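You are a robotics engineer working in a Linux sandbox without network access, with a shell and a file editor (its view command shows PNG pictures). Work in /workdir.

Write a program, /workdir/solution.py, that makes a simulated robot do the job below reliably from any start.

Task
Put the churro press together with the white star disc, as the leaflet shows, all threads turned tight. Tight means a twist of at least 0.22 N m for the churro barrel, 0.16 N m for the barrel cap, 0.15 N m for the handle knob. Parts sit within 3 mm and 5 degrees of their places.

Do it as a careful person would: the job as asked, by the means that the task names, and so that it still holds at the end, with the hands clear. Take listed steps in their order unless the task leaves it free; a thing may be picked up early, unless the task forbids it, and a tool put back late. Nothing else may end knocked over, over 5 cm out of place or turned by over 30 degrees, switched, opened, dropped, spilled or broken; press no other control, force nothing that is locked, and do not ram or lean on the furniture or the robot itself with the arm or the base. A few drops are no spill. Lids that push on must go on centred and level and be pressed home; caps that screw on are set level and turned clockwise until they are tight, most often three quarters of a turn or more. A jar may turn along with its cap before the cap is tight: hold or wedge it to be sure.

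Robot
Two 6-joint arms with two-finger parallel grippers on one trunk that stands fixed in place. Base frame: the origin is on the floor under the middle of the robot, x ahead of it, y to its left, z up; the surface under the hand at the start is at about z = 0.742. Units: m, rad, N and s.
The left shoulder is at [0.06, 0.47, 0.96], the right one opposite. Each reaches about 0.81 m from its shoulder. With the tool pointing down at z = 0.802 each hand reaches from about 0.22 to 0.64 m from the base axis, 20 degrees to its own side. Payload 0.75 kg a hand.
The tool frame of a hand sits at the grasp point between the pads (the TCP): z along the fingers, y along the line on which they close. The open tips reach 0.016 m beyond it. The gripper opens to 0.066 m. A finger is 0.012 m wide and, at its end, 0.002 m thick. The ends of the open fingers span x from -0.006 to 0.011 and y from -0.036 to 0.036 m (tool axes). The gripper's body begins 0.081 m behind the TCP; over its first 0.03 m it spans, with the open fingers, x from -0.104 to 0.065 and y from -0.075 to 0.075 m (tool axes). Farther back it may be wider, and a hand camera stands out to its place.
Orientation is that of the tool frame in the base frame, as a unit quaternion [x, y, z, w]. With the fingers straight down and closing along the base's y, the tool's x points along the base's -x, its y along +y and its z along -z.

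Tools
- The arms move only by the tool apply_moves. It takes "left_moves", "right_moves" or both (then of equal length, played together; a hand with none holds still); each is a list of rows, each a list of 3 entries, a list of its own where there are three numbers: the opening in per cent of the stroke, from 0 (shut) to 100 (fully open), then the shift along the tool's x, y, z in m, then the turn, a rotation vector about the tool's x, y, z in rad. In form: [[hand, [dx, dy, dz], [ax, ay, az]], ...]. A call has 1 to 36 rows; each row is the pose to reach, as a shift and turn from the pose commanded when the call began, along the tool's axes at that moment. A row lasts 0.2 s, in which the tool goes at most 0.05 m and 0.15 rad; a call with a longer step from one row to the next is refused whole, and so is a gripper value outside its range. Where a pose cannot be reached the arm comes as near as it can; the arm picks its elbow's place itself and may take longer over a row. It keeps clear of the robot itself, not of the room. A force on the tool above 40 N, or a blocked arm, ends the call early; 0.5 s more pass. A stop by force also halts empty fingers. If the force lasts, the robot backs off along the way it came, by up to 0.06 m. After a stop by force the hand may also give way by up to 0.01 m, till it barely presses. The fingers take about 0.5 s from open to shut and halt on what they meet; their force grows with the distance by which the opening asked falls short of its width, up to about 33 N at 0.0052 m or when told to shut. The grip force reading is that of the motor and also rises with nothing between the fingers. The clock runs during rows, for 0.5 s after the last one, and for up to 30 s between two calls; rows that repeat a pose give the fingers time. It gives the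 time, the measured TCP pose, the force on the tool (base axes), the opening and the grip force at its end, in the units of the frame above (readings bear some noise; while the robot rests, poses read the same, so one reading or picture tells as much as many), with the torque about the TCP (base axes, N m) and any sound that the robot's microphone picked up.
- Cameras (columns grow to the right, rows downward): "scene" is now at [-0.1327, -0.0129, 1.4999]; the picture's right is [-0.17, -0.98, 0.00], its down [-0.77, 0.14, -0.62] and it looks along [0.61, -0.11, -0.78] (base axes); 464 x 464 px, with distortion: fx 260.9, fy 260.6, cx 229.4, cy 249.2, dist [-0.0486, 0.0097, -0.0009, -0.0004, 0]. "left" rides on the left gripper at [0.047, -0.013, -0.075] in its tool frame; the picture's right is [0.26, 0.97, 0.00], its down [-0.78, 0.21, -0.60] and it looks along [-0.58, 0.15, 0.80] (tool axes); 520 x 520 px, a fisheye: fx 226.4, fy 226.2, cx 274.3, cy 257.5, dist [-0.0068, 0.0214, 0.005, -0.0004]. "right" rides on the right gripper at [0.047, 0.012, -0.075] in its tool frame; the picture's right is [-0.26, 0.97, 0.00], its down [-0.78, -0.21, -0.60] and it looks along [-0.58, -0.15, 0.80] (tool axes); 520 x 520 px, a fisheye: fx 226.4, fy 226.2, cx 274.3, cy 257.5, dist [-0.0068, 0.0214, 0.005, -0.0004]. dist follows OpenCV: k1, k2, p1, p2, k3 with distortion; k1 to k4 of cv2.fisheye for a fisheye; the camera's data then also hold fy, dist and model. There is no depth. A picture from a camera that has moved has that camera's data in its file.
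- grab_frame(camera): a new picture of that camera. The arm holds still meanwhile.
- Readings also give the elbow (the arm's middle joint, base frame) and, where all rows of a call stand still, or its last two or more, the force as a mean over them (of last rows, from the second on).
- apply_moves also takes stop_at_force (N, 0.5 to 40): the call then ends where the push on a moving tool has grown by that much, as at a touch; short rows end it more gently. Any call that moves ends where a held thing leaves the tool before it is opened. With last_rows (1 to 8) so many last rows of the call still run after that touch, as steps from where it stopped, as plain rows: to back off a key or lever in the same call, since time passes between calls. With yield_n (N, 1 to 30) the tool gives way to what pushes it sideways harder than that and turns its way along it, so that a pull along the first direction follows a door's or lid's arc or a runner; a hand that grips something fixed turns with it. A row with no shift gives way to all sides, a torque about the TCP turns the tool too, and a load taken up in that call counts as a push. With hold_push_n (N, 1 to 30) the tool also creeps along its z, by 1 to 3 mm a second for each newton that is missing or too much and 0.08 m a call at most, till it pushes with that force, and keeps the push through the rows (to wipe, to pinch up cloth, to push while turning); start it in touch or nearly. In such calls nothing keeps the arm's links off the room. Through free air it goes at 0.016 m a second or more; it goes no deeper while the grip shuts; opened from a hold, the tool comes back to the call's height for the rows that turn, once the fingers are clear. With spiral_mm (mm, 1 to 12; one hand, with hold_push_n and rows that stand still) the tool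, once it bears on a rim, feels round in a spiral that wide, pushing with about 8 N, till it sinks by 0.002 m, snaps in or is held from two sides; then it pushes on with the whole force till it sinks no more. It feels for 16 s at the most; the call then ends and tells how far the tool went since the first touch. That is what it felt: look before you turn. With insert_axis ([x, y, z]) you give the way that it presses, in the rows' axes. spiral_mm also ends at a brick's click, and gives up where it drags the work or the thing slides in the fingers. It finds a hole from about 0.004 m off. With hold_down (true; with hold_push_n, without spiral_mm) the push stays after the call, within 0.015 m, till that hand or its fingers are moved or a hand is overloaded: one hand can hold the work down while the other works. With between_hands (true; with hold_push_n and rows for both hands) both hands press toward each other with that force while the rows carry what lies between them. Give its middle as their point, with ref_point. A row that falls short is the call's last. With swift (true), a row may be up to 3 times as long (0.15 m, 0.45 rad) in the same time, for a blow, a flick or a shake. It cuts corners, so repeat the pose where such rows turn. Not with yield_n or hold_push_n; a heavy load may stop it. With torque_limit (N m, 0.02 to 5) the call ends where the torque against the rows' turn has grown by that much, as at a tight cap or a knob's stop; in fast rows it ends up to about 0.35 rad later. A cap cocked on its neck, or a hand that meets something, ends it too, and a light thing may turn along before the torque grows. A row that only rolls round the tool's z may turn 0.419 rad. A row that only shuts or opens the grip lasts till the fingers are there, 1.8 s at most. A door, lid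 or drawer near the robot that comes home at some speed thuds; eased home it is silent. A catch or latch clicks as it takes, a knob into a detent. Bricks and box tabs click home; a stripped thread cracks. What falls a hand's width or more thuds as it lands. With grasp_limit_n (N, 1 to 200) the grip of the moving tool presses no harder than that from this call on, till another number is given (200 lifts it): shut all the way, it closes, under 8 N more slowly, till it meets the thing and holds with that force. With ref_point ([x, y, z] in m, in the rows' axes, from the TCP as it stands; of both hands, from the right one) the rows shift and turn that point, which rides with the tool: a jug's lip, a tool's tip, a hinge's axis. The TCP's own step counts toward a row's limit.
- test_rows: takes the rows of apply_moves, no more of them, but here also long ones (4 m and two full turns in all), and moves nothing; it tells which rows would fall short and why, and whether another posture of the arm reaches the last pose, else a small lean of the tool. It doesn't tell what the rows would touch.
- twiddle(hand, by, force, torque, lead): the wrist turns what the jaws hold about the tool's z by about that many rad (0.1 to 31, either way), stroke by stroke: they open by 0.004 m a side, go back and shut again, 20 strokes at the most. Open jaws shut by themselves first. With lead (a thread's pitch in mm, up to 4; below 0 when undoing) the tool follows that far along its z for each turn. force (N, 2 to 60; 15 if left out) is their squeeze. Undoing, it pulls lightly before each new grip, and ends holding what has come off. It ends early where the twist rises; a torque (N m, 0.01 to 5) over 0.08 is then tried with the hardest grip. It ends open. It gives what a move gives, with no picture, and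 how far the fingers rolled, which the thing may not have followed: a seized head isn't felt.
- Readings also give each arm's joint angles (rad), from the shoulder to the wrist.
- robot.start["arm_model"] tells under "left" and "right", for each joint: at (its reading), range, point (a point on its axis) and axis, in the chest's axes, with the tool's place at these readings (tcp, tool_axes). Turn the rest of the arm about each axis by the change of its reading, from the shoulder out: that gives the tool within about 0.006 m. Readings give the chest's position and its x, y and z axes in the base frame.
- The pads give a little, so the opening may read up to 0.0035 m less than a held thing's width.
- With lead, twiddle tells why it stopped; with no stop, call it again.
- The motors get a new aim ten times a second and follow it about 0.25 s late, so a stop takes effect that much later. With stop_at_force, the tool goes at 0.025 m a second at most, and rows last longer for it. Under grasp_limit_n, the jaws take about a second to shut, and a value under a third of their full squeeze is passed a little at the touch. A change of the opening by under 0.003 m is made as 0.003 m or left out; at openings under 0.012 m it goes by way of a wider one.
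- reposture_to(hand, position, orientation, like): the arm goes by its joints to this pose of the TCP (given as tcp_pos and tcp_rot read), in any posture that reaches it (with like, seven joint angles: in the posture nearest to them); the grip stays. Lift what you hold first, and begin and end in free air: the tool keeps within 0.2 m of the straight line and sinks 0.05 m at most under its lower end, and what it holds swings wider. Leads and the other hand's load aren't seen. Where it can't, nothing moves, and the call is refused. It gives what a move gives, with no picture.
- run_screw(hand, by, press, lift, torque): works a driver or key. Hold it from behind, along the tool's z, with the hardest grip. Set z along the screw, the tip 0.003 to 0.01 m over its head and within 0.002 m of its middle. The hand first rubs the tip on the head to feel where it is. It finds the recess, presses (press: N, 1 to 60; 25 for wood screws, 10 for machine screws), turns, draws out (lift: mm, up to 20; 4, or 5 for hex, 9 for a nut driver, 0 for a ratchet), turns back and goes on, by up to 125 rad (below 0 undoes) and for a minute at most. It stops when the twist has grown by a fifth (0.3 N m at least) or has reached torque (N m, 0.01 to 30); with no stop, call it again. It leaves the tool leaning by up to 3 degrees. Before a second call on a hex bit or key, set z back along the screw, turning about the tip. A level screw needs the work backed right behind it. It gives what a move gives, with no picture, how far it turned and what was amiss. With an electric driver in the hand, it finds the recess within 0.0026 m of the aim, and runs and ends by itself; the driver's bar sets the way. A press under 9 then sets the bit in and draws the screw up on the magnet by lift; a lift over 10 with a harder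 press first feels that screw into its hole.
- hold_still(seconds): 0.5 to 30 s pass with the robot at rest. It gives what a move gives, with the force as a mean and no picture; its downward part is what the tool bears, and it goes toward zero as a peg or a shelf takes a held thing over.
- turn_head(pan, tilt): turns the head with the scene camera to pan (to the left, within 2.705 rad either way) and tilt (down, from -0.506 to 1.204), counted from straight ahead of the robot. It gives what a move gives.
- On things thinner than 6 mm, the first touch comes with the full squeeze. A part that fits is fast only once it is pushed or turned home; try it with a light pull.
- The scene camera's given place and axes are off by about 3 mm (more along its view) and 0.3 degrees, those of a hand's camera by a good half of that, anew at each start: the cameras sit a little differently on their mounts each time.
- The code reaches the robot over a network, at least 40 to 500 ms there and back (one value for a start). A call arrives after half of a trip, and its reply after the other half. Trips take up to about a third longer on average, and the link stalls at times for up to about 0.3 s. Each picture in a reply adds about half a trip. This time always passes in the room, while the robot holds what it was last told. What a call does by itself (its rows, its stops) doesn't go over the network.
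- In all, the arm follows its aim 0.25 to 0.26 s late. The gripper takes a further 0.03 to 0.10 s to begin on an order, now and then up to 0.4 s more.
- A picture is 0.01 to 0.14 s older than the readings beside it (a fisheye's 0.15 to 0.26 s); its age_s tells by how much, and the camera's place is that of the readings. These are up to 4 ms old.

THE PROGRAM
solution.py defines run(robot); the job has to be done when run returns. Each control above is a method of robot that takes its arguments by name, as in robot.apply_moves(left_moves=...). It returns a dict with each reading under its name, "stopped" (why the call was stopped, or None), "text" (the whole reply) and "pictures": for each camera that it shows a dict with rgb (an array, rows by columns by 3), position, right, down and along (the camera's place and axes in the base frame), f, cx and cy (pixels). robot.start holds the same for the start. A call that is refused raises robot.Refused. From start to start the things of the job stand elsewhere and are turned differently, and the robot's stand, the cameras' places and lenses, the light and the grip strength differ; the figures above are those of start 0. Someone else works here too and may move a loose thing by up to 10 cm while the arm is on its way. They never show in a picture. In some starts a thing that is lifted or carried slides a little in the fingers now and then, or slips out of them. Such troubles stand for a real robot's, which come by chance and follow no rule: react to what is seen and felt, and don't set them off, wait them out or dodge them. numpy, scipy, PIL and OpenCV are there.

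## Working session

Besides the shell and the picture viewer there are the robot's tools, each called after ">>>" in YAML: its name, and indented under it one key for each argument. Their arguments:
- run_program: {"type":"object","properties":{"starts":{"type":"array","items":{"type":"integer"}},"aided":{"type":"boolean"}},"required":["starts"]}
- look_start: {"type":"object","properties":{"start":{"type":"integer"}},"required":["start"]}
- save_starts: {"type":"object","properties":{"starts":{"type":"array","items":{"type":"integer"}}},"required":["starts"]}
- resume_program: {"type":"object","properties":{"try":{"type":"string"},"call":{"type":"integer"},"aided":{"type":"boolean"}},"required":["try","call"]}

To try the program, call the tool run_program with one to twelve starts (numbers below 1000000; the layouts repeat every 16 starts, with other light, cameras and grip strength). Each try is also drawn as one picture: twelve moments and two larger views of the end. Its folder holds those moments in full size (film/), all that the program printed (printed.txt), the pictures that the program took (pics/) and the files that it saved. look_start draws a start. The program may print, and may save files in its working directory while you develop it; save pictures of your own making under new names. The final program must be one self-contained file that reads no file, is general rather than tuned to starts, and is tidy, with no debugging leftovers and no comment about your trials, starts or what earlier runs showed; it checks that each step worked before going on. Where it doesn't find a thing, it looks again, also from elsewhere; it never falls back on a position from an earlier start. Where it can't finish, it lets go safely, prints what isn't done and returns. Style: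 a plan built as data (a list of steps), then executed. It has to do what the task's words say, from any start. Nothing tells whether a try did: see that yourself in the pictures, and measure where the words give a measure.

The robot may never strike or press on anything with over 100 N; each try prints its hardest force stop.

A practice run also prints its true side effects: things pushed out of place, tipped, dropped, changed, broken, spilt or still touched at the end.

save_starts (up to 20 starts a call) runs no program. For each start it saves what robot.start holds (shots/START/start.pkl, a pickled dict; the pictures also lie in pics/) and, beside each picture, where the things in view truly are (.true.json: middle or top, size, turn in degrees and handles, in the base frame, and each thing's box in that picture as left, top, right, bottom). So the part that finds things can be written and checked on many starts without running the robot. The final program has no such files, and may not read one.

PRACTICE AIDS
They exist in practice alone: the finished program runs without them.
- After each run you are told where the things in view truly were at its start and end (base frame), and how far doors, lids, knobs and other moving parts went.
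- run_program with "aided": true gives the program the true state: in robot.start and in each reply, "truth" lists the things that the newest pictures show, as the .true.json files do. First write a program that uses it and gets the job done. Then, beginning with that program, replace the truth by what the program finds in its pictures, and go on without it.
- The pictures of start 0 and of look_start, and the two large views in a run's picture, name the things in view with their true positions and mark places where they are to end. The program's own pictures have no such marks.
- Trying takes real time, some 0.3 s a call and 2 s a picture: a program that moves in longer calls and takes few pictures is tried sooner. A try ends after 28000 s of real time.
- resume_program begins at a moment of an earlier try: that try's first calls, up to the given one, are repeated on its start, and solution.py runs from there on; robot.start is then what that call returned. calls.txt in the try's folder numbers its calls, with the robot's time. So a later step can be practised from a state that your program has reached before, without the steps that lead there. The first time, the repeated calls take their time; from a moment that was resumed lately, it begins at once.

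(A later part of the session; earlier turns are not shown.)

View /workdir/dev/v.png

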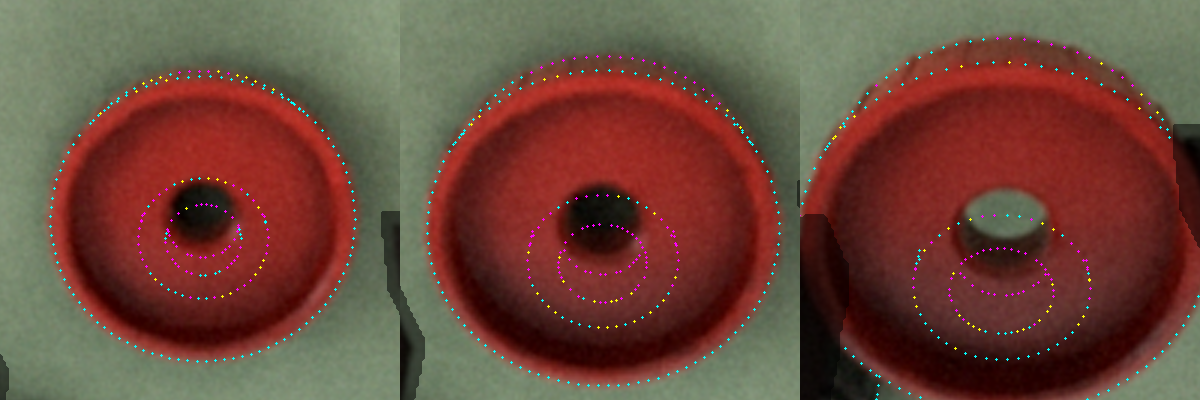

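```bash
cd /workdir && wc -l src/* && cat build.py && cat src/a_geometry.py src/b_shapes.py
```

```text
   158 src/a_geometry.py
   146 src/b_shapes.py
   492 src/c_vision.py
   227 src/cs_search.py
   255 src/d_motion.py
   170 src/e_grasps.py
   197 src/f_handling.py
   547 src/g_assembly.py
    48 src/h_plan.py
  2240 total
"""usage: build.py [experiment file] [run folder, checkpoint]   (no arguments: the final program)"""
import glob,sys,pickle,base64,zlib
s='\n\n'.join(open(f).read() for f in sorted(glob.glob('/workdir/src/*.py')))
if len(sys.argv)>1:
    s+='\n\nSAVED=None\n'
    if len(sys.argv)>2:
        d=glob.glob(f'/workdir/runs/{sys.argv[2]}*')[0]; C=pickle.load(open(d+'/marks.pkl','rb'))
        if len(sys.argv)<4: print([(k,v[0]) for k,v in C.items()]); sys.exit()
        n,b=C[sys.argv[3]]; print('resume',d.split('/')[-1],'call',n); s+=f'SAVED=({n},{base64.b64encode(b)!r})\n'
    s+=open('/workdir/dev/hooks.py').read()+'\n'+open('/workdir/exp/'+sys.argv[1]+'.py').read()
else: s=''.join(l for l in s.splitlines(True) if not l.lstrip().startswith('log('))
open('/workdir/solution.py','w').write(s); compile(s,'solution.py','exec')
"""Assembles the churro press with two arms.

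The parts are found by fitting their outlines to the pictures. One Kalman filter keeps their poses together
with the errors of the arms and cameras, so every picture also calibrates the robot. PLAN, at the end of the
file, lists the steps of the leaflet; each is carried out, checked and, if need be, tried again.
"""
import collections
import contextlib
import copy
import itertools
from dataclasses import dataclass, replace

import cv2
import numpy as np
from scipy import ndimage
from scipy.sparse.csgraph import dijkstra
from scipy.spatial import cKDTree
from scipy.spatial.distance import cdist
from scipy.spatial.transform import Rotation

MM = 0.001
DEG = np.pi / 180
UP = np.array([0.0, 0.0, 1.0])
SIDES = ("left", "right")


class Setback(Exception):
    """A step did not go as it should."""


# ---------------------------------------------------------------- poses (4 x 4 matrices)

def norm(v):
    return np.linalg.norm(v, axis=-1)


def unit(v):
    return v / np.maximum(norm(v), 1e-12)[..., None]


def shift(x=0.0, y=0.0, z=0.0):
    pose = np.eye(4)
    pose[:3, 3] = x, y, z
    return pose


def turn(axis, angle):
    i, j = {"x": (1, 2), "y": (2, 0), "z": (0, 1)}[axis]
    pose = np.eye(4)
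    pose[i, i] = pose[j, j] = np.cos(angle)
    pose[j, i] = np.sin(angle)
    pose[i, j] = -pose[j, i]
    return pose


def inverse(pose):
    back = np.eye(4)
    back[:3, :3] = pose[:3, :3].T
    back[:3, 3] = -pose[:3, 3] @ pose[:3, :3]
    return back


def carry(pose, points):
    return np.asarray(points) @ pose[:3, :3].T + pose[:3, 3]


def nudged(pose, twist):
    """The pose shifted by twist[:3] and turned about its own origin by twist[3:], both in the outer axes."""
    new = pose.copy()
    new[:3, :3] = cv2.Rodrigues(np.array(twist[3:], float))[0] @ pose[:3, :3]
    new[:3, 3] += twist[:3]
    return new


def gap(start, end):
    """The twist that nudges one pose into the other."""
    return np.r_[end[:3, 3] - start[:3, 3], Rotation.from_matrix(end[:3, :3] @ start[:3, :3].T).as_rotvec()]


def slope(function, x, entries):
    """How the pose function(x) moves with each of the given entries of x."""
    here, columns = function(x), np.zeros((6, len(x)))
    for i in entries:
        near = x.copy()
        near[i] += 1e-6
        change = (function(near) - here) / 1e-6
        spin = change[:3, :3] @ here[:3, :3].T
        columns[:, i] = *change[:3, 3], spin[2, 1], spin[0, 2], spin[1, 0]
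    return columns


def lean(pose):
    return np.arccos(np.clip(pose[2, 2], -1, 1))


def heading(pose):
    return np.arctan2(pose[1, 0], pose[0, 0])


def wrap(angle, period=2 * np.pi):
    return (angle + period / 2) % period - period / 2


def ramp(value, zero, one):
    return np.clip((value - zero) / (one - zero), 0, 1)


# ---------------------------------------------------------------- the arms (the left mirrors the right)

MIRROR = np.diag([1.0, -1.0, 1.0, 1.0])
DOWN = turn("y", np.pi)
SHOULDER = shift(0.06, -0.47, 0.96)
UPPER_ARM = shift(0.0595, 0, 0.3)
FOREARM, HAND = 0.3, 0.1997
JOINT_LOW = np.array([-3.054, -1.815, 0.035, -3.054, -1.832, -3.054])
JOINT_HIGH = np.array([3.054, 1.221, 3.106, 3.054, 2.199, 3.054])
STROKE = 0.0665


def sided(side, pose):
    return MIRROR @ pose @ MIRROR if side == "left" else pose


def links(side, q):
    """The frames of elbow, wrist and tool."""
    elbow = SHOULDER @ turn("z", q[0]) @ turn("y", q[1]) @ UPPER_ARM
    wrist = elbow @ turn("y", q[2] - np.pi / 2) @ shift(FOREARM)
    tool = wrist @ turn("x", q[3]) @ turn("y", q[4] + np.pi / 2) @ turn("z", q[5]) @ shift(z=HAND)
    return sided(side, elbow), sided(side, wrist), sided(side, tool)


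def postures(side, tool):
    """The joint angles that give a tool pose: one set for each way of bending the wrist, or none."""
    tool = sided(side, tool)
    wrist = tool[:3, 3] - HAND * tool[:3, 2] - SHOULDER[:3, 3]
    upper, crank = norm(UPPER_ARM[:3, 3]), np.arctan2(UPPER_ARM[0, 3], UPPER_ARM[2, 3])
    cosine = (wrist @ wrist - upper ** 2 - FOREARM ** 2) / (2 * upper * FOREARM)
    if abs(cosine) > 1:
        return []
    bend = np.arccos(cosine)
    waist, elbow = np.arctan2(wrist[1], wrist[0]), bend + crank
    shoulder = (np.arctan2(np.hypot(*wrist[:2]), wrist[2]) - crank
                - np.arctan2(FOREARM * np.sin(bend), upper + FOREARM * cosine))
    rest = turn("y", np.pi / 2 - shoulder - elbow) @ turn("z", -waist) @ tool
    found = []
    for way in (1, -1):
        roll, pitch = np.arctan2(way * rest[1, 2], -way * rest[2, 2]), way * np.arccos(np.clip(rest[0, 2], -1, 1))
        spin = heading(turn("y", -pitch - np.pi / 2) @ turn("x", -roll) @ rest)
        found.append(np.array([waist, shoulder, elbow, roll, pitch, spin]))
    return found


def burden(q):
    """Roughly the torque of the arm's own weight on each joint."""
    forearm = q[1] + q[2] - np.pi / 2
    hand = 0.8 * (np.cos(forearm) * np.cos(q[4]) - np.sin(forearm) * np.sin(q[4]) * np.cos(q[3]))
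    elbow = hand + 3.8 * np.cos(forearm)
    return np.array([0, elbow + 6.6 * np.sin(q[1] + 0.2), elbow, 0, hand, 0])
# ---------------------------------------------------------------- the parts

class Shape:
    """A solid made of lofts. A loft is (colour, rings of corners, indices of the rings that show as creases)."""

    def __init__(self, *lofts):
        quads, normals, paints, edges = [], [], [], []
        for colour, rings, creases in lofts:
            paint = COLOURS.index(colour)
            ahead = np.roll(rings, -1, 1)
            above, across = np.roll(rings, -1, 0), np.roll(ahead, -1, 0)
            normal = unit(np.cross(across - rings, above - ahead))
            quads.append(np.stack([rings, ahead, across, above], 2).reshape(-1, 4, 3))
            normals.append(normal.reshape(-1, 3))
            paints += [paint] * len(quads[-1])
            for k, i in np.ndindex(rings.shape[:2]):
                for end, first, second, crease in ((ahead[k, i], normal[k, i], normal[k - 1, i], k in creases),
                                                   (above[k, i], normal[k, i - 1], normal[k, i], False)):
                    run = end - rings[k, i]
                    if np.cross(first, second) @ run > 1e-9 and norm(run) > 0.2 * MM:
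                        count = int(norm(run) / (2 * MM)) + 1
                        edges += [(*(rings[k, i] + run * (n + 0.5) / count), *unit(run), *first, *second,
                                   crease, paint) for n in range(count)]
        edges = np.array(edges)
        self.quads, self.normals, self.paints = np.vstack(quads), np.vstack(normals), np.array(paints)
        self.points, self.runs, self.first, self.second = np.split(edges[:, :12], 4, axis=1)
        self.creased, self.edge_paints = edges[:, 12] > 0, edges[:, 13].astype(int)
        self.middle = (self.points.min(0) + self.points.max(0)) / 2
        self.reach = norm(self.points - self.middle).max()
        self.height = self.points[:, 2].max()
        self.skin = thinned(self.points, 3 * MM)
        self.hull = thinned(self.points, 14 * MM)

    def contour(self, pose, eye):
        """The edge points that face an eye: place, direction, outward side, paint, and which are only creases."""
        sight = carry(inverse(pose), eye) - self.points
        first, second = (sight * self.first).sum(1) > 0, (sight * self.second).sum(1) > 0
        shown = (first != second) | (first & self.creased)
        axes = pose[:3, :3].T
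        return (carry(pose, self.points[shown]), self.runs[shown] @ axes,
                unit(self.first + self.second)[shown] @ axes, self.edge_paints[shown], (first & second)[shown])

    def strike(self, pose, eye, points):
        """Where rays from the eye through the points meet the solid (1 is at the point), and the paint there."""
        back = inverse(pose)
        eye = carry(back, eye)
        rays = carry(back, points) - eye
        depth, paint = np.full(len(rays), np.inf), np.full(len(rays), -1)
        near = np.flatnonzero(norm(np.cross(unit(rays), self.middle - eye)) < self.reach)
        level = ((self.quads[:, 0] - eye) * self.normals).sum(1)
        facing = level < 0
        if len(near) and facing.any():
            corners = self.quads[facing] - eye
            walls = np.cross(corners, np.roll(corners, -1, 1))
            inside = np.all([rays[near] @ walls[:, k].T <= 0 for k in range(4)], axis=0)
            hits = np.where(inside, level[facing] / np.minimum(rays[near] @ self.normals[facing].T, -1e-12), np.inf)
            depth[near], paint[near] = hits.min(1), self.paints[facing][hits.argmin(1)]
        return depth, paint


def spread(points, cell):
    """The indices of one point for each cell of a grid."""
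    return np.unique(np.floor(points / cell), axis=0, return_index=True)[1]


def thinned(points, cell):
    return points[spread(points, cell)]


def turned(colour, profile, creases=()):
    """A loft turned from (radius, height) pairs in mm."""
    angle = np.arange(48) * np.pi / 24
    return colour, MM * np.array([np.c_[r * np.cos(angle), r * np.sin(angle), np.full(48, z)]
                                  for r, z in profile]), creases


def milled(colour, profile, creases=()):
    """A loft of rectangles with cut corners: (half length, half width, cut, height) in mm."""
    rings = [[(a, b - c, z), (a - c, b, z), (c - a, b, z), (-a, b - c, z),
              (-a, c - b, z), (c - a, -b, z), (a - c, -b, z), (a, c - b, z)] for a, b, c, z in profile]
    return colour, MM * np.array(rings, float), creases


def block(colour, half_length, half_width, bottom, top):
    return milled(colour, [(0, 0, 0, bottom), (half_length, half_width, 0.1, bottom),
                           (half_length, half_width, 0.1, top), (0, 0, 0, top)])


@dataclass
class Kind:
    """What is known of a part beforehand."""
    shape: Shape
    colour: str
    rests: tuple            # the leans of its axis at which it can lie, the usual one first
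    symmetry: float = 0.0   # the turn about its axis after which it looks the same; 0 if round
    width: float = 0.0      # between the fingers
    grips: tuple = ()       # heights on its axis at which the pads may take it
    bite: float = 5 * MM    # how far the fingertips reach beyond that point
    wall: float = 0.0       # if it is taken by its wall, how far that is from the axis
    overhang: float = 0.0   # if it is long, how far from the axis it may be taken as well
    rough: float = 0.35 * MM  # how far its true outline may lie from the shape's

    def period(self, tilt):
        """The turn about the upright after which it looks the same, when it lies at that lean."""
        return self.symmetry if abs(np.cos(tilt)) > 0.98 or self.symmetry else 2 * np.pi

    def resting(self, tilt):
        """The pose in which it lies at that lean, with its middle over the origin."""
        pose = turn("x", tilt) @ shift(*-self.shape.middle)
        return shift(z=-carry(pose, self.shape.points)[:, 2].min()) @ pose


COLOURS = ("red", "blue", "yellow", "white", "steel", "dark", "wood", "green", "other")
DISC_PROFILE = [(0, 0), (24.8, 0), (24.8, 5.6), (0, 5.6)]
BOARD_HALF, BOARD_HEIGHT = (125 * MM, 40 * MM), 8 * MM
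PEDESTALS = MM * np.array([(-85, 0, 18), (0, 0, 18), (85, 0, 18)])
FLANGE = (13 * MM, 22 * MM)
SQUARE = (149.7 * MM, 163.7 * MM)
SQUARE_HALF = 4.3 * MM

KINDS = {
    "board": Kind(Shape(block("wood", 125, 40, 0, 8)), "wood", (0,), np.pi),
    "ribbon disc": Kind(Shape(turned("yellow", DISC_PROFILE, (2,))), "yellow", (0,)),
    "star disc": Kind(Shape(turned("white", DISC_PROFILE, (2,))), "white", (0,), 0, 49.6 * MM, (2 * MM,), 2.5 * MM),
    "ring": Kind(Shape(turned("blue", [(18, 0), (24.7, 0), (24.7, 3.5), (18, 3.5)])),
                 "blue", (0,), 0, 6.7 * MM, (2 * MM,), 2.5 * MM, 21.35 * MM),
    "foot": Kind(Shape(turned("red", [(32, 0), (35.3, 0), (28.8, 11.5), (28.8, 35.7), (25.7, 35.7), (25.7, 17.5),
                                      (17.7, 17.5), (17.7, 14), (25, 14)])),
                 "red", (0, 100 * DEG, np.pi), 0, 57.6 * MM, (26 * MM,), 8 * MM),
    "barrel": Kind(Shape(turned("steel", [(22, 0), (24.7, 0), (24.7, 15), (28, 15), (28, 19), (25, 19), (25, 120),
                                          (22, 120)])),
                   "steel", (92 * DEG, 0, np.pi), 0, 50 * MM, (100 * MM, 75 * MM, 45 * MM), 12 * MM),
    "plunger": Kind(Shape(turned("white", [(0, 0), (21.2, 0), (21.2, 11.2), (0, 11.2)], (2,)),
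                          turned("steel", [(0, 6), (6.15, 6), (6.15, 149.7), (4.8, 149.7), (4.8, 163.7), (3, 163.7),
                                           (3, 172.7), (0, 172.7)], (2,))),
                    "white", (0, 96.5 * DEG), 0, 12.3 * MM, (137 * MM,), 8 * MM),
    "cap": Kind(Shape(turned("red", [(25.5, 0), (28.5, 0), (28.85, 13.6), (11.6, 13.6), (11.6, 20), (6.8, 20),
                                     (6.8, 11), (25.5, 11)], (2, 4, 5))),
                "red", (0, np.pi / 2, np.pi), 0, 57.6 * MM, (7 * MM,)),
    "handle": Kind(Shape(milled("red", [(4.6, 4.6, 0.1, 0), (48.5, 9.5, 1, 0), (50, 11, 1.6, 1.5), (50, 11, 1.6, 12.8),
                                        (48.5, 9.5, 1, 14.3), (4.6, 4.6, 0.1, 14.3)], (5,))),
                   "red", (0, np.pi / 2), np.pi, 22 * MM, (7 * MM,), overhang=36 * MM),
    "knob": Kind(Shape(turned("dark", [(0, 0), (10, 0), (10, 5), (12, 5), (13.4, 7), (13.4, 16.5), (11.8, 19), (0, 19)],
                              (6,))),
                 "dark", (0, np.pi / 2, np.pi), 0, 26.5 * MM, (9.5 * MM,), rough=0.55 * MM),
}
```

```bash
cd /workdir && cat src/c_vision.py
```

```text
# ---------------------------------------------------------------- seeing

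TABLE_HEIGHT = 0.742
TABLE_COLOUR = np.array([120.0, 155.0, 125.0])
SEEN = 0.42  # the share of an outline that has to lie on edges
CELL = 4 * MM
GRID = np.stack(np.meshgrid(np.arange(0.14, 0.95, CELL), np.arange(-0.6, 0.7, CELL), indexing="ij"), -1)
MOUNTS = {"left": nudged(np.eye(4), [0.04714, -0.01387, -0.07633, -0.54384, -0.41833, 1.26447]),
          "right": nudged(np.eye(4), [0.04647, 0.01221, -0.07487, -0.44804, -0.58298, 1.76])}
PADS = np.array([0, 0, 10 * MM])  # where a held part is pinched, in the tool frame
# A finger's outline as its camera sees it (tool axes, y counted from the pad). The first three edges are exact.
FINGER = MM * np.array([(-25.9, 6.87, -51.26), (-1.65, -0.03, 15.88), (8.3, 0.4, 17.27), (17.4, 22.15, -30.07),
                        (31, 27, -42), (34, 28, -56), (30, 28, -74), (-38, 7, -74)])


def plane(height):
    return np.dstack([GRID, np.full(GRID.shape[:2], height)])


def sample(image, pixels, smooth=cv2.INTER_LINEAR):
    """The image's values at an array of pixels, 0 outside it."""
    if not pixels.size:
        return np.zeros(pixels.shape[:-1] + image.shape[2:], image.dtype)
    spots = pixels.astype(np.float32).reshape(len(pixels), -1, 2)
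    return cv2.remap(image, spots, None, smooth).reshape(pixels.shape[:-1] + image.shape[2:])


class Picture:
    """One frame of a camera, with the place it was taken from and a map for each colour."""

    def __init__(self, camera, shot, eye, readings):
        self.camera, self.shot, self.eye, self.readings = camera, shot, eye, readings
        self.clear = np.ones(shot["rgb"].shape[:2], np.float32)
        self.rgb = self.maps = None

    def project(self, points, eye=None):
        x, y, z = np.moveaxis(carry(inverse(self.eye if eye is None else eye), points), -1, 0)
        k = self.shot["dist"]
        if self.shot["model"] == "fisheye":
            off = np.hypot(x, y) + 1e-12
            angle = np.arctan2(off, z)
            scale = angle * np.polyval([*k[3::-1], 1], angle ** 2) / off
            u, v = x * scale, y * scale
        else:
            x, y = np.clip([x, y] / np.maximum(z, 1e-3), -3, 3)
            square = x * x + y * y
            scale = np.polyval([k[4], k[1], k[0], 1], square)
            u = x * scale + 2 * k[2] * x * y + k[3] * (square + 2 * x * x)
            v = y * scale + 2 * k[3] * x * y + k[2] * (square + 2 * y * y)
        return np.stack([self.shot["cx"] + self.shot["f"] * u, self.shot["cy"] + self.shot["fy"] * v], -1)

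    def mask_hand(self, tool, opening):
        """Marks what the camera's own hand and the rim of its lens hide."""
        clear = np.zeros(self.clear.shape, np.uint8)
        cv2.circle(clear, (round(self.shot["cx"]), round(self.shot["cy"])), round(1.14 * self.shot["f"]), 1, -1)
        rail = MM * np.array([(22, -200, -70), (22, 200, -70), (22, 200, -120), (22, -200, -120)])
        for corners in [(FINGER + (0, opening / 2, 0)) * (1, way, 1) for way in (1, -1)] + [rail]:
            line = np.linspace(corners, np.roll(corners, -1, 0), 30, axis=1).reshape(-1, 3)
            cv2.fillPoly(clear, [self.project(carry(tool, line)).round().astype(np.int32)], 0)
        self.clear = cv2.erode(clear, np.ones((7, 7), np.uint8), borderValue=0).astype(np.float32)

    def shows(self, points):
        return sample(self.clear, self.project(points)) > 0.99

    def develop(self, table_colour):
        """Balances the colours on the table's green and sorts them."""
        self.rgb = (self.shot["rgb"] * (TABLE_COLOUR / table_colour)).astype(np.float32)
        smooth = cv2.GaussianBlur(self.rgb, (0, 0), 0.6) + 4
        red, green, blue = np.moveaxis(smooth, -1, 0)
        total = red + green + blue
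        warm, sallow, light = (red - green) / total, (green - blue) / total, total / TABLE_COLOUR.sum()
        grey = ramp(warm, -0.065, -0.02) * ramp(warm + sallow, 0.17, 0.1) * ramp(warm + sallow, -0.12, -0.06)
        table = ramp(warm, -0.025, -0.06) * ramp(sallow, -0.03, 0.01)
        near = [cv2.dilate(image, np.ones((5, 5), np.uint8)) for image in (table, ramp(warm, 0.03, 0.06))]
        grey *= ramp(warm, 0.045, 0.025) * (1 - near[0] * near[1])  # not where a warm colour blurs into the green
        maps = {"red": ramp(warm - 1.5 * abs(sallow), 0.02, 0.14),
                "blue": ramp(warm + sallow, 0, -0.15),
                "yellow": ramp(sallow - 0.5 * warm, 0.11, 0.19),
                "white": grey * ramp(light, 0.55, 0.85),
                "steel": grey,
                "dark": np.max([ramp(light, 0.75, 0.45) * ramp(abs(warm - 0.003), 0.09, 0.045),
                                ramp(light, 0.5, 0.38) * ramp(abs(red - green), 40, 25),
                                grey * ramp(light, 1.2, 0.95)], axis=0),
                "wood": ramp(warm, 0, 0.06) * ramp(sallow, 0.03, 0.07) * ramp(sallow, 0.28, 0.2),
                "green": table,
                "other": 1 - table,
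                "glare": ramp(light, 1.15, 1.45) * (1 - table)}
        self.maps = {colour: image.astype(np.float32) for colour, image in maps.items()}

    def tint(self, paints, pixels):
        """How much each row of pixels has the colour given for that row."""
        values = np.zeros(pixels.shape[:-1])
        for paint in set(paints):
            values[paints == paint] = sample(self.maps[COLOURS[paint]], pixels[paints == paint])
        return values

    def outward(self, points, runs, sides):
        """The pixels of edge points and the edges' outward normals in the picture."""
        pixels = self.project(points)
        normals = unit(self.project(points + 1e-4 * runs) - pixels)[:, ::-1] * (1, -1)
        way = np.sign(((self.project(points + 1e-4 * sides) - pixels) * normals).sum(1))
        return pixels, normals * way[:, None]

    def edges(self, pixels, normals, paints, plain, spans):
        """How far along each normal the best edge lies, and whether there is one within its span.

        An edge has to lead out of the given colour, unless it is marked plain: then any step will do."""
        steps = np.arange(-np.ceil(spans.max()) - 3, np.ceil(spans.max()) + 3.1, 0.5)
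        lines = pixels[:, None] + steps[:, None] * normals[:, None]
        beside = (normals[:, ::-1] * (1, -1))[:, None]
        colours = sum(sample(self.rgb, lines + k * beside, cv2.INTER_CUBIC) for k in (-1, 0, 1)) / 3
        sharp = 2 * norm(ndimage.gaussian_filter1d(colours, 1.2, axis=1, order=1))
        tint = self.tint(paints, lines)
        glossy = np.maximum(tint, 0.65 * sample(self.maps["glare"], lines))
        leaves = np.where(plain[:, None], 1, np.maximum(*(np.roll(t, 4, 1) - np.roll(t, -4, 1) for t in (tint, glossy))))
        mirrors = (paints == COLOURS.index("steel")) & (spans < 4)
        leaves[mirrors] = 0.45 + 0.3 * leaves[mirrors]
        peaks = (sharp >= np.roll(sharp, 1, 1)) & (sharp > np.roll(sharp, -1, 1)) & (sharp > 5)
        within = (abs(steps) <= spans[:, None]) & (sample(self.clear, lines) > 0.99)
        merit = (peaks & within) * ramp(leaves, 0.3, 0.7) * np.minimum(sharp, 40)
        merit *= np.exp(-0.7 * (steps / spans[:, None]) ** 2)
        rows, best = np.arange(len(pixels)), merit.argmax(1)
        before, peak, after = (sharp[rows, np.clip(best + k, 0, len(steps) - 1)] for k in (-1, 0, 1))
        between = np.clip(0.5 * (before - after) / np.minimum(before - 2 * peak + after, -1e-6), -1, 1)
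        return steps[best] + 0.5 * between, merit[rows, best] > 0


@dataclass
class Outline:
    """The edge points of one thing that a picture should show."""
    points: np.ndarray
    pixels: np.ndarray
    normals: np.ndarray
    paints: np.ndarray
    plain: np.ndarray           # which of them have their own colour behind them
    motion: np.ndarray = None   # how their pixels move with the filter's state
    blur: np.ndarray = None     # how many pixels from its edge each may lie


class World:
    """A Kalman filter over the errors of the arms and cameras, the table's height and the poses of the parts.

    Each part's pose is kept relative to what bears it: the table, a hand or another part."""

    PLAY = np.array([0.6 * MM] * 3 + [0.25 * DEG] * 3)

    def __init__(self):
        doubts = {"table": [12 * MM], "scene": [4 * MM] * 3 + [0.35 * DEG] * 3}
        for side in SIDES:
            doubts[side, "offset"] = [0.025, 0.025, 0.03, 0.05, 0.045, 0.045]
            doubts[side, "sag"] = [0, 0.002, 0.002, 0, 0.004, 0]
            doubts[side, "play"] = self.PLAY
            doubts[side, "mount"] = [2 * MM] * 3 + [0.15 * DEG] * 3
        doubts.update({name: np.zeros(6) for name in KINDS})
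        ends = np.cumsum([len(doubt) for doubt in doubts.values()])
        self.at = {key: np.arange(end - len(doubts[key]), end) for key, end in zip(doubts, ends)}
        self.state = np.zeros(ends[-1])
        self.doubt = np.diag(np.concatenate(list(doubts.values())) ** 2)
        self.bearer, self.placed = {}, {}
        self.readings, self.joints, self.opening = {}, {}, {}
        self.table_colour = {}
        self.bare = GRID[50:115:3, 110:230:3].reshape(-1, 2)
        self.clutter = np.zeros((0, 3))
        self.missing, self.fallen = set(), set()

    # ---- what is believed

    def height(self):
        return self.pose("table")[2, 3]

    def bend(self, side, q, state=None):
        """By how much the joints truly stand beyond their readings."""
        state = self.state if state is None else state
        return state[self.at[side, "offset"]] + state[self.at[side, "sag"]] * (burden(q) - (0, 7, 3, 0, 0, 0))

    def tool(self, side, q, state=None):
        state = self.state if state is None else state
        return nudged(links(side, q + self.bend(side, q, state))[2], state[self.at[side, "play"]])

    def postures(self, side, tool):
        """The joint readings at which the tool truly has a pose."""
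        found = postures(side, nudged(tool, -self.state[self.at[side, "play"]]))
        return [q - self.bend(side, q - self.bend(side, q)) for q in found]

    def pose(self, name, state=None):
        state = self.state if state is None else state
        if name == "table":
            return shift(z=TABLE_HEIGHT + state[self.at[name][0]])
        if name in SIDES:
            return self.tool(name, self.joints[name], state)
        return self.pose(self.bearer[name], state) @ nudged(self.placed[name], state[self.at[name]])

    def relative(self, name, frame):
        return inverse(self.pose(frame)) @ self.pose(name)

    def entries(self, name):
        """The entries of the state on which a pose depends."""
        if name in SIDES:
            return [i for key in ("offset", "sag", "play") for i in self.at[name, key]]
        return list(self.at[name]) + (self.entries(self.bearer[name]) if name in KINDS else [])

    def root(self, name):
        return self.root(self.bearer[name]) if name in KINDS else name

    def borne(self, name):
        """All that rests on a thing, however indirectly."""
        return [each for part, bearer in self.bearer.items() if bearer == name for each in [part] + self.borne(part)]

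    def put(self, name, bearer, pose):
        """Takes a part to be at that pose of the base frame, borne by that thing."""
        self.bearer[name], self.placed[name] = bearer, inverse(self.pose(bearer)) @ pose
        self.state[self.at[name]] = self.doubt[self.at[name]] = self.doubt[:, self.at[name]] = 0
        self.missing.discard(name)

    def loosen(self, name, shifts, turns, pivot=None):
        """Allows that a part has moved by about so much along and about its bearer's axes."""
        lever = np.eye(6)
        if pivot is not None:
            lever[:3, 3:] = np.cross(self.placed[name][:3, 3] - pivot, np.eye(3))
        self.doubt[np.ix_(self.at[name], self.at[name])] += lever @ np.diag(np.r_[shifts, turns] ** 2) @ lever.T

    def let_slide(self, name, by):
        """Allows that a part has slid on the table."""
        spins = KINDS[name].symmetry or abs(self.pose(name)[2, 2]) < 0.9
        self.loosen(name, (by, by, 0), (0, 0, min(by / 0.06, 0.2) if spins else 0))

    def unsettle(self, name, by):
        """Allows that a part has moved by about so much, in the ways that its bearer leaves free."""
        if self.bearer[name] == "table":
            self.let_slide(name, by)
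            if by > 5 * MM and name in self.fallen:  # it may lie across an edge
                self.loosen(name, (0, 0, 4 * MM), (0.15, 0.15, 0))
        elif self.bearer[name] in SIDES:
            self.loosen(name, (by, by / 10, by), np.minimum(np.array([5, 25, 5]) * by, (0.03, 0.2, 0.03)), PADS)
        else:
            self.loosen(name, (by / 4, by / 4, by), (6 * by, 6 * by, 30 * by * bool(KINDS[name].symmetry)))

    def lay(self, name, pose, within):
        self.put(name, "table", pose)
        self.loosen(name, (0, 0, 0.15 * MM), (0.1 * DEG, 0.1 * DEG, 0))
        self.let_slide(name, within)

    def ground(self, spots, margin=0.0):
        """The height of the table, or of the board, at some spots."""
        if "board" not in self.bearer:
            return self.height()
        board = self.pose("board")
        beyond = (abs((spots[..., :2] - board[:2, 3]) @ board[:2, :2]) - BOARD_HALF).max(-1)
        return self.height() + BOARD_HEIGHT * (beyond < margin)

    def lose(self, name):
        """Forgets where a part is."""
        self.bearer[name] = "table"
        self.missing.add(name)

    def present(self):
        gone = self.missing.union(*map(self.borne, self.missing))
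        return [name for name in self.bearer if name not in gone]

    def middle(self, name):
        return carry(self.pose(name), KINDS[name].shape.middle)

    # ---- what a camera should see

    def eye(self, camera, shot, state):
        if camera in SIDES:
            return self.pose(camera, state) @ nudged(MOUNTS[camera], state[self.at[camera, "mount"]])
        given = shift(*shot["position"])
        given[:3, :3] = Rotation.from_matrix(np.c_[shot["right"], shot["down"], shot["along"]]).as_matrix()
        return given @ nudged(np.eye(4), state[self.at["scene"]])

    def picture(self, camera, shot):
        picture = Picture(camera, shot, self.eye(camera, shot, self.state), self.readings)
        self.mask(picture)
        bare = np.c_[self.bare, np.full(len(self.bare), self.height())]
        bare = bare[picture.shows(bare)]
        bare = bare[spread(picture.project(bare), 8)]
        hidden = self.strike(picture.eye[:3, 3], bare, {name: self.pose(name) for name in self.present()})[0] < 1.1
        colours = sample(cv2.blur(shot["rgb"], (3, 3)), picture.project(bare[~hidden])).astype(float) + 1
        green = (colours[:, 1] ** 2 > 1.25 * colours[:, 0] * colours[:, 2]) & (colours[:, 1] > 40)
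        if green.sum() > 20:
            self.table_colour[camera] = np.median(colours[green], axis=0)
        picture.develop(self.table_colour.get(camera, TABLE_COLOUR))
        return picture

    def mask(self, picture):
        """Marks where the robot hides the view."""
        if picture.camera in SIDES:
            picture.mask_hand(self.pose(picture.camera), self.opening[picture.camera])
        for side in set(SIDES) - {picture.camera}:
            centres, radii = self.balls(side, self.joints[side], self.opening[side])
            sight = unit(centres - picture.eye[:3, 3])
            first = unit(np.cross(sight, (0.3, 0.5, 0.8)))
            angle = np.arange(12)[:, None, None] * np.pi / 6
            rims = centres + 1.15 * radii[:, None] * (np.cos(angle) * first + np.sin(angle) * np.cross(sight, first))
            for rim in picture.project(rims).swapaxes(0, 1)[sight @ picture.eye[:3, 2] > 0.2]:
                cv2.fillConvexPoly(picture.clear, rim.round().astype(np.int32), 0)

    def balls(self, side, q, opening):
        """The centres and radii of balls that fill an arm, the fingers first."""
        elbow, wrist, tool = links(side, q + self.bend(side, q))
        hand = hand_balls(side, opening)
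        forearm = wrist[:3, 3] + np.linspace(0.1, 1, 10)[:, None] * (elbow[:3, 3] - wrist[:3, 3])
        centres = carry(nudged(tool, self.state[self.at[side, "play"]]), hand[:, :3])
        return np.vstack([centres, forearm]), np.r_[hand[:, 3], np.full(10, 38 * MM)]

    def strike(self, eye, points, poses):
        """How far along the rays through the points the first of the parts is met, and its paint."""
        depth, paint = np.full(len(points), np.inf), np.full(len(points), -1)
        for name, pose in poses.items():
            hit, colour = KINDS[name].shape.strike(pose, eye, points)
            depth, paint = np.minimum(depth, hit), np.where(hit < depth, colour, paint)
        return depth, paint

    def outline(self, picture, name, poses):
        eye = picture.eye[:3, 3]
        points, runs, sides, paints, creases = KINDS[name].shape.contour(poses[name], eye)
        pixels, normals = picture.outward(points, runs, sides)
        keep = spread(np.c_[pixels, 2 * normals, 3 * creases], 2.5 if picture.camera in SIDES else 1.5)
        keep = keep[picture.shows(points[keep])]
        depth, behind = self.strike(eye, points[keep] + 0.15 * MM * sides[keep], poses)
        pale = [COLOURS.index("white"), COLOURS.index("steel")]
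        plain = creases[keep] | (behind == paints[keep]) | (np.isin(behind, pale) & np.isin(paints[keep], pale))
        seen = depth > 0.997
        keep = keep[seen]
        return Outline(points[keep], pixels[keep], normals[keep], paints[keep], plain[seen])

    def finger_outline(self, picture, tool):
        edges = [(corners[k] + part * (corners[k + 1] - corners[k]), unit(corners[k + 1] - corners[k]), side)
                 for corners in ((FINGER + (0, self.opening[picture.camera] / 2, 0)) * (1, way, 1) for way in (1, -1))
                 for k, side, parts in ((0, (-1, 0, 0), np.linspace(0, 0.96, 30)),
                                        (1, (0, 0, 1), np.linspace(0.25, 0.75, 8)),
                                        (2, (1, 0, 0.3), np.linspace(0.1, 1, 30))) for part in parts]
        points, runs, sides = np.array(edges, float).swapaxes(0, 1) @ tool[:3, :3].T
        points = points + tool[:3, 3]
        return Outline(points, *picture.outward(points, runs, sides),
                       np.full(len(edges), COLOURS.index("other")), np.zeros(len(edges), bool))

    # ---- learning from a picture

    def tracer(self, picture, names):
        """A function that gives, for any state, the named outlines (a side stands for its fingers)."""
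        camera = picture.camera
        entries = self.entries(camera) + list(self.at[camera, "mount"]) if camera in SIDES else self.at["scene"]
        eye_slope = slope(lambda x: self.eye(camera, picture.shot, x), self.state, entries)
        slopes = {name: slope(lambda x: self.pose(name, x), self.state, self.entries(name)) for name in names}

        def trace(state):
            picture.eye = self.eye(camera, picture.shot, state)
            poses = {name: self.pose(name, state) for name in self.present()}
            for name in names:
                pose = self.pose(name, state)
                line = self.finger_outline(picture, pose) if name in SIDES else self.outline(picture, name, poses)
                if len(line.points) >= 10:
                    steep = np.dstack([picture.project(line.points + 1e-5 * axis) - line.pixels for axis in np.eye(3)]) / 1e-5
                    own, eye = (np.dstack([steep, np.cross((line.points - frame[:3, 3])[:, None], steep)])
                                for frame in (pose, picture.eye))
                    line.motion = own @ slopes[name] - eye @ eye_slope
                    line.blur = np.hypot(1, KINDS.get(name, Kind).rough * norm(steep).mean(1))
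                    yield name, line

        return trace

    def guess(self, picture, names):
        """Draws states from the belief and gives the one that best puts the parts on their colours."""
        trace, state, random = self.tracer(picture, names), self.state, np.random.default_rng(0)
        sizes, axes = np.linalg.eigh(self.doubt)
        for width in (1.3, 0.6, 0.3, 0.15):
            draws = (random.normal(size=(800, len(state))) * width * np.sqrt(abs(sizes))) @ axes.T
            draws[0], merits = 0, np.zeros(len(draws))
            for _, line in trace(state):
                some = random.permutation(np.flatnonzero(~line.plain))[:40]
                pixels, normals = line.pixels[some, None] + draws @ line.motion[some].swapaxes(1, 2), line.normals[some, None]
                merits += (picture.tint(line.paints[some], pixels - 2 * normals)
                           - 0.7 * picture.tint(line.paints[some], pixels + (2 + 3 * width) * normals)).sum(0)
            state = state + draws[merits.argmax()]
        return state

    def fit(self, picture, names, start=None):
        """Fits the named outlines to the edges. Gives the state, its doubt, and the share of each that lies on edges."""
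        trace, state = self.tracer(picture, names), self.state if start is None else start
        for narrowing in (1, 0.8, 0.55, 0.35, 0.2, 0.1, 0, 0) if start is None else (0.3, 0.3, 0.2, 0.1, 0, 0):
            information, pull, support = np.zeros_like(self.doubt), np.zeros_like(state), {}
            for name, line in trace(state):
                rows, blur = (line.motion * line.normals[:, :, None]).sum(1), line.blur
                spans = 1.9 * blur + narrowing * np.minimum(2.5 * np.sqrt(abs(((rows @ self.doubt) * rows).sum(1))), 26)
                offs, found = picture.edges(line.pixels, line.normals, line.paints, line.plain, spans)
                found &= ~line.plain | (spans < 4 * blur)
                weights = found / ((spans / 5) ** 2 + offs ** 2) / (1 + found.sum() / 25)
                weights /= 1 if picture.camera in SIDES else 6
                swell = weights @ rows / (weights.sum() + 16 / blur.mean() ** 2)  # blur may widen a whole outline
                weighted = (rows - swell) * weights[:, None]
                information += weighted.T @ rows
                pull += weighted.T @ (offs + rows @ (state - self.state))
                flanks = line.pixels[:, None] + np.array([[-2.5], [2.5]]) * (blur[:, None] * line.normals)[:, None]
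                counts = np.where(line.plain | (picture.tint(line.paints, flanks).min(1) > 0.6), 0.3, 1)
                support[name] = float((found & (abs(offs) < blur)) @ counts / counts.sum())
            doubt = np.linalg.solve(np.eye(len(state)) + self.doubt @ information, self.doubt)
            state = self.state + doubt @ pull
        return state, (doubt + doubt.T) / 2, support

    def accept(self, picture, state, doubt):
        self.state, self.doubt = state, doubt
        picture.eye = self.eye(picture.camera, picture.shot, state)

    def learn_mount(self, picture):
        """Finds how a hand's camera sits from where its fingers appear."""
        picture.clear[:] = 1
        state, doubt, support = self.fit(picture, [picture.camera])
        good = support[picture.camera] > SEEN
        self.accept(picture, *((state, doubt) if good else (self.state, self.doubt)))
        self.mask(picture)

    def slips(self, name):
        """States in which a held part has slid in the fingers or swung about them, or in which a fitted one leans."""
        if self.bearer[name] in SIDES:
            down, lever = -self.pose(self.bearer[name])[2, :3], self.placed[name][:3, 3] - PADS
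            cases = [(sunk, 0) for sunk in range(-12, 45, 4)] + list(itertools.product((0, -9), range(-45, 46, 10)))
            twists = [np.r_[carry(turn("y", swung * DEG), lever) - lever + sunk * MM * down, 0, swung * DEG, 0]
                      for sunk, swung in cases]
        else:
            twists = [np.r_[0, 0, 0, *leans, 0] for leans in itertools.product(DEG * np.arange(-3, 4), repeat=2)]
        return [self.state + twist @ np.eye(len(self.state))[self.at[name]] for twist in twists]

    def seek(self, picture, names, unsure, by):
        """Fits a picture as if some parts had moved by about so much. Gives the likeliest state and its support."""
        trial = copy.copy(self)
        trial.doubt = self.doubt.copy()
        for name in unsure:
            trial.unsettle(name, by)
        if by > 5 * MM and self.bearer[unsure[0]] != "table":
            fits = [trial.fit(picture, unsure, start) for start in trial.slips(unsure[0])]
        else:
            fits = [trial.fit(picture, names, start) for start in (None, trial.guess(picture, names))]
        state, _, support = max(fits, key=lambda fit: sum(fit[2].values())
                                - 4 * norm((fit[0] - self.state)[self.at[unsure[0]][:3]]))
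        return state, support

    def learn(self, picture, names=None, sought=()):
        """Updates the belief from a picture, leaving out parts that are not as believed. Gives their support.

        Loose parts may have moved a little, and those sought a good deal."""
        names = [name for name in self.present() if names is None or name in names]
        for name in names:
            self.unsettle(name, (0.6 if self.bearer[name] in SIDES else 0.15) * MM)
        state, doubt, support = self.fit(picture, names)
        loose = [name for name in names if self.bearer[name] not in KINDS]
        rounds = [(5 * MM, 0.7, dict.fromkeys([*loose, *sought]))]
        rounds += [(15 * MM, 0.6, [name]) for name in sought if name in (*loose, "plunger")]
        for by, least, movable in rounds:
            unsure = [name for name in movable if support.get(name, 1) < least]
            start, freer = self.seek(picture, names, unsure, by) if unsure else (None, {})
            moved = [name for name in unsure if freer.get(name, 0) > max(support[name] + 0.15, 0.55)]
            for name in moved:
                self.unsettle(name, by)
            if moved:
                state, doubt, support = self.fit(picture, names, start)
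        if min(support.values(), default=1) < SEEN:
            state, doubt, _ = self.fit(picture, [name for name in support if support[name] >= SEEN], state)
        self.accept(picture, state, doubt)
        return support

    def read(self, reply):
        """Takes the readings. The farther an arm has moved, the more of what was seen of its play is forgotten."""
        self.readings = {key: value for key, value in reply.items() if key.startswith(SIDES)}
        for side in SIDES:
            q, at = np.delete(reply[side + "_joint angles"], 2), self.at[side, "play"]
            reach = slope(lambda x: links(side, x)[2], q, range(6))[:3]
            q += np.linalg.pinv(reach, 0.05) @ (reply[side + "_tcp_pos"] - links(side, q)[2][:3, 3])  # read more finely
            kept = np.exp(-np.sqrt(max(abs(q - self.joints.get(side, q)).sum() - 0.002, 0)) / 2)
            self.joints[side], self.opening[side] = q, reply[side + "_opening"]
            self.state[at] *= kept
            self.doubt[at] *= kept
            self.doubt[:, at] *= kept
            self.doubt[at, at] += (1 - kept ** 2) * self.PLAY ** 2


def hand_balls(side, opening):
    """Rows (x, y, z, radius) of balls that fill a hand, in its tool frame."""
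    finger = FINGER_BALLS + (0, opening / 2, 0, 0)
    return np.vstack([finger, finger * (1, -1, 1, 1), BODY_BALLS * (1, -1 if side == "left" else 1, 1, 1)])


FINGER_BALLS = MM * np.array(
    [(x, 1.5, 14.5, 2) for x in (-3, 2, 7)] + [(x, 3, 9, 3.5) for x in (-3, 2, 7)]
    + [(x, 5.5, 1, 5.5) for x in (-3, 6)] + [(x, 9, -9, 8) for x in (-5, 7)]
    + [(x, 13, -22, 11) for x in (-8, 8)] + [(x, 16, -38, 12) for x in (-14, 0, 15)]
    + [(x, 17, -57, 14) for x in (-18, 0, 18)])
BODY_BALLS = MM * np.array(
    [(x, y, -85, 20) for x in (-23, 7) for y in (-62, -37, -12, 12, 37, 62)] + [(34, 12, -86, 13), (53, 12, -82, 16)]
    + [(x, y, z, 17) for x, z in ((-103, -110), (-80, -120), (-55, -123)) for y in (-10, 10)]
    + [(-5, 0, -120, 38), (0, 0, -150, 42), (0, 0, -180, 38), (0, 0, -203, 36)])
```

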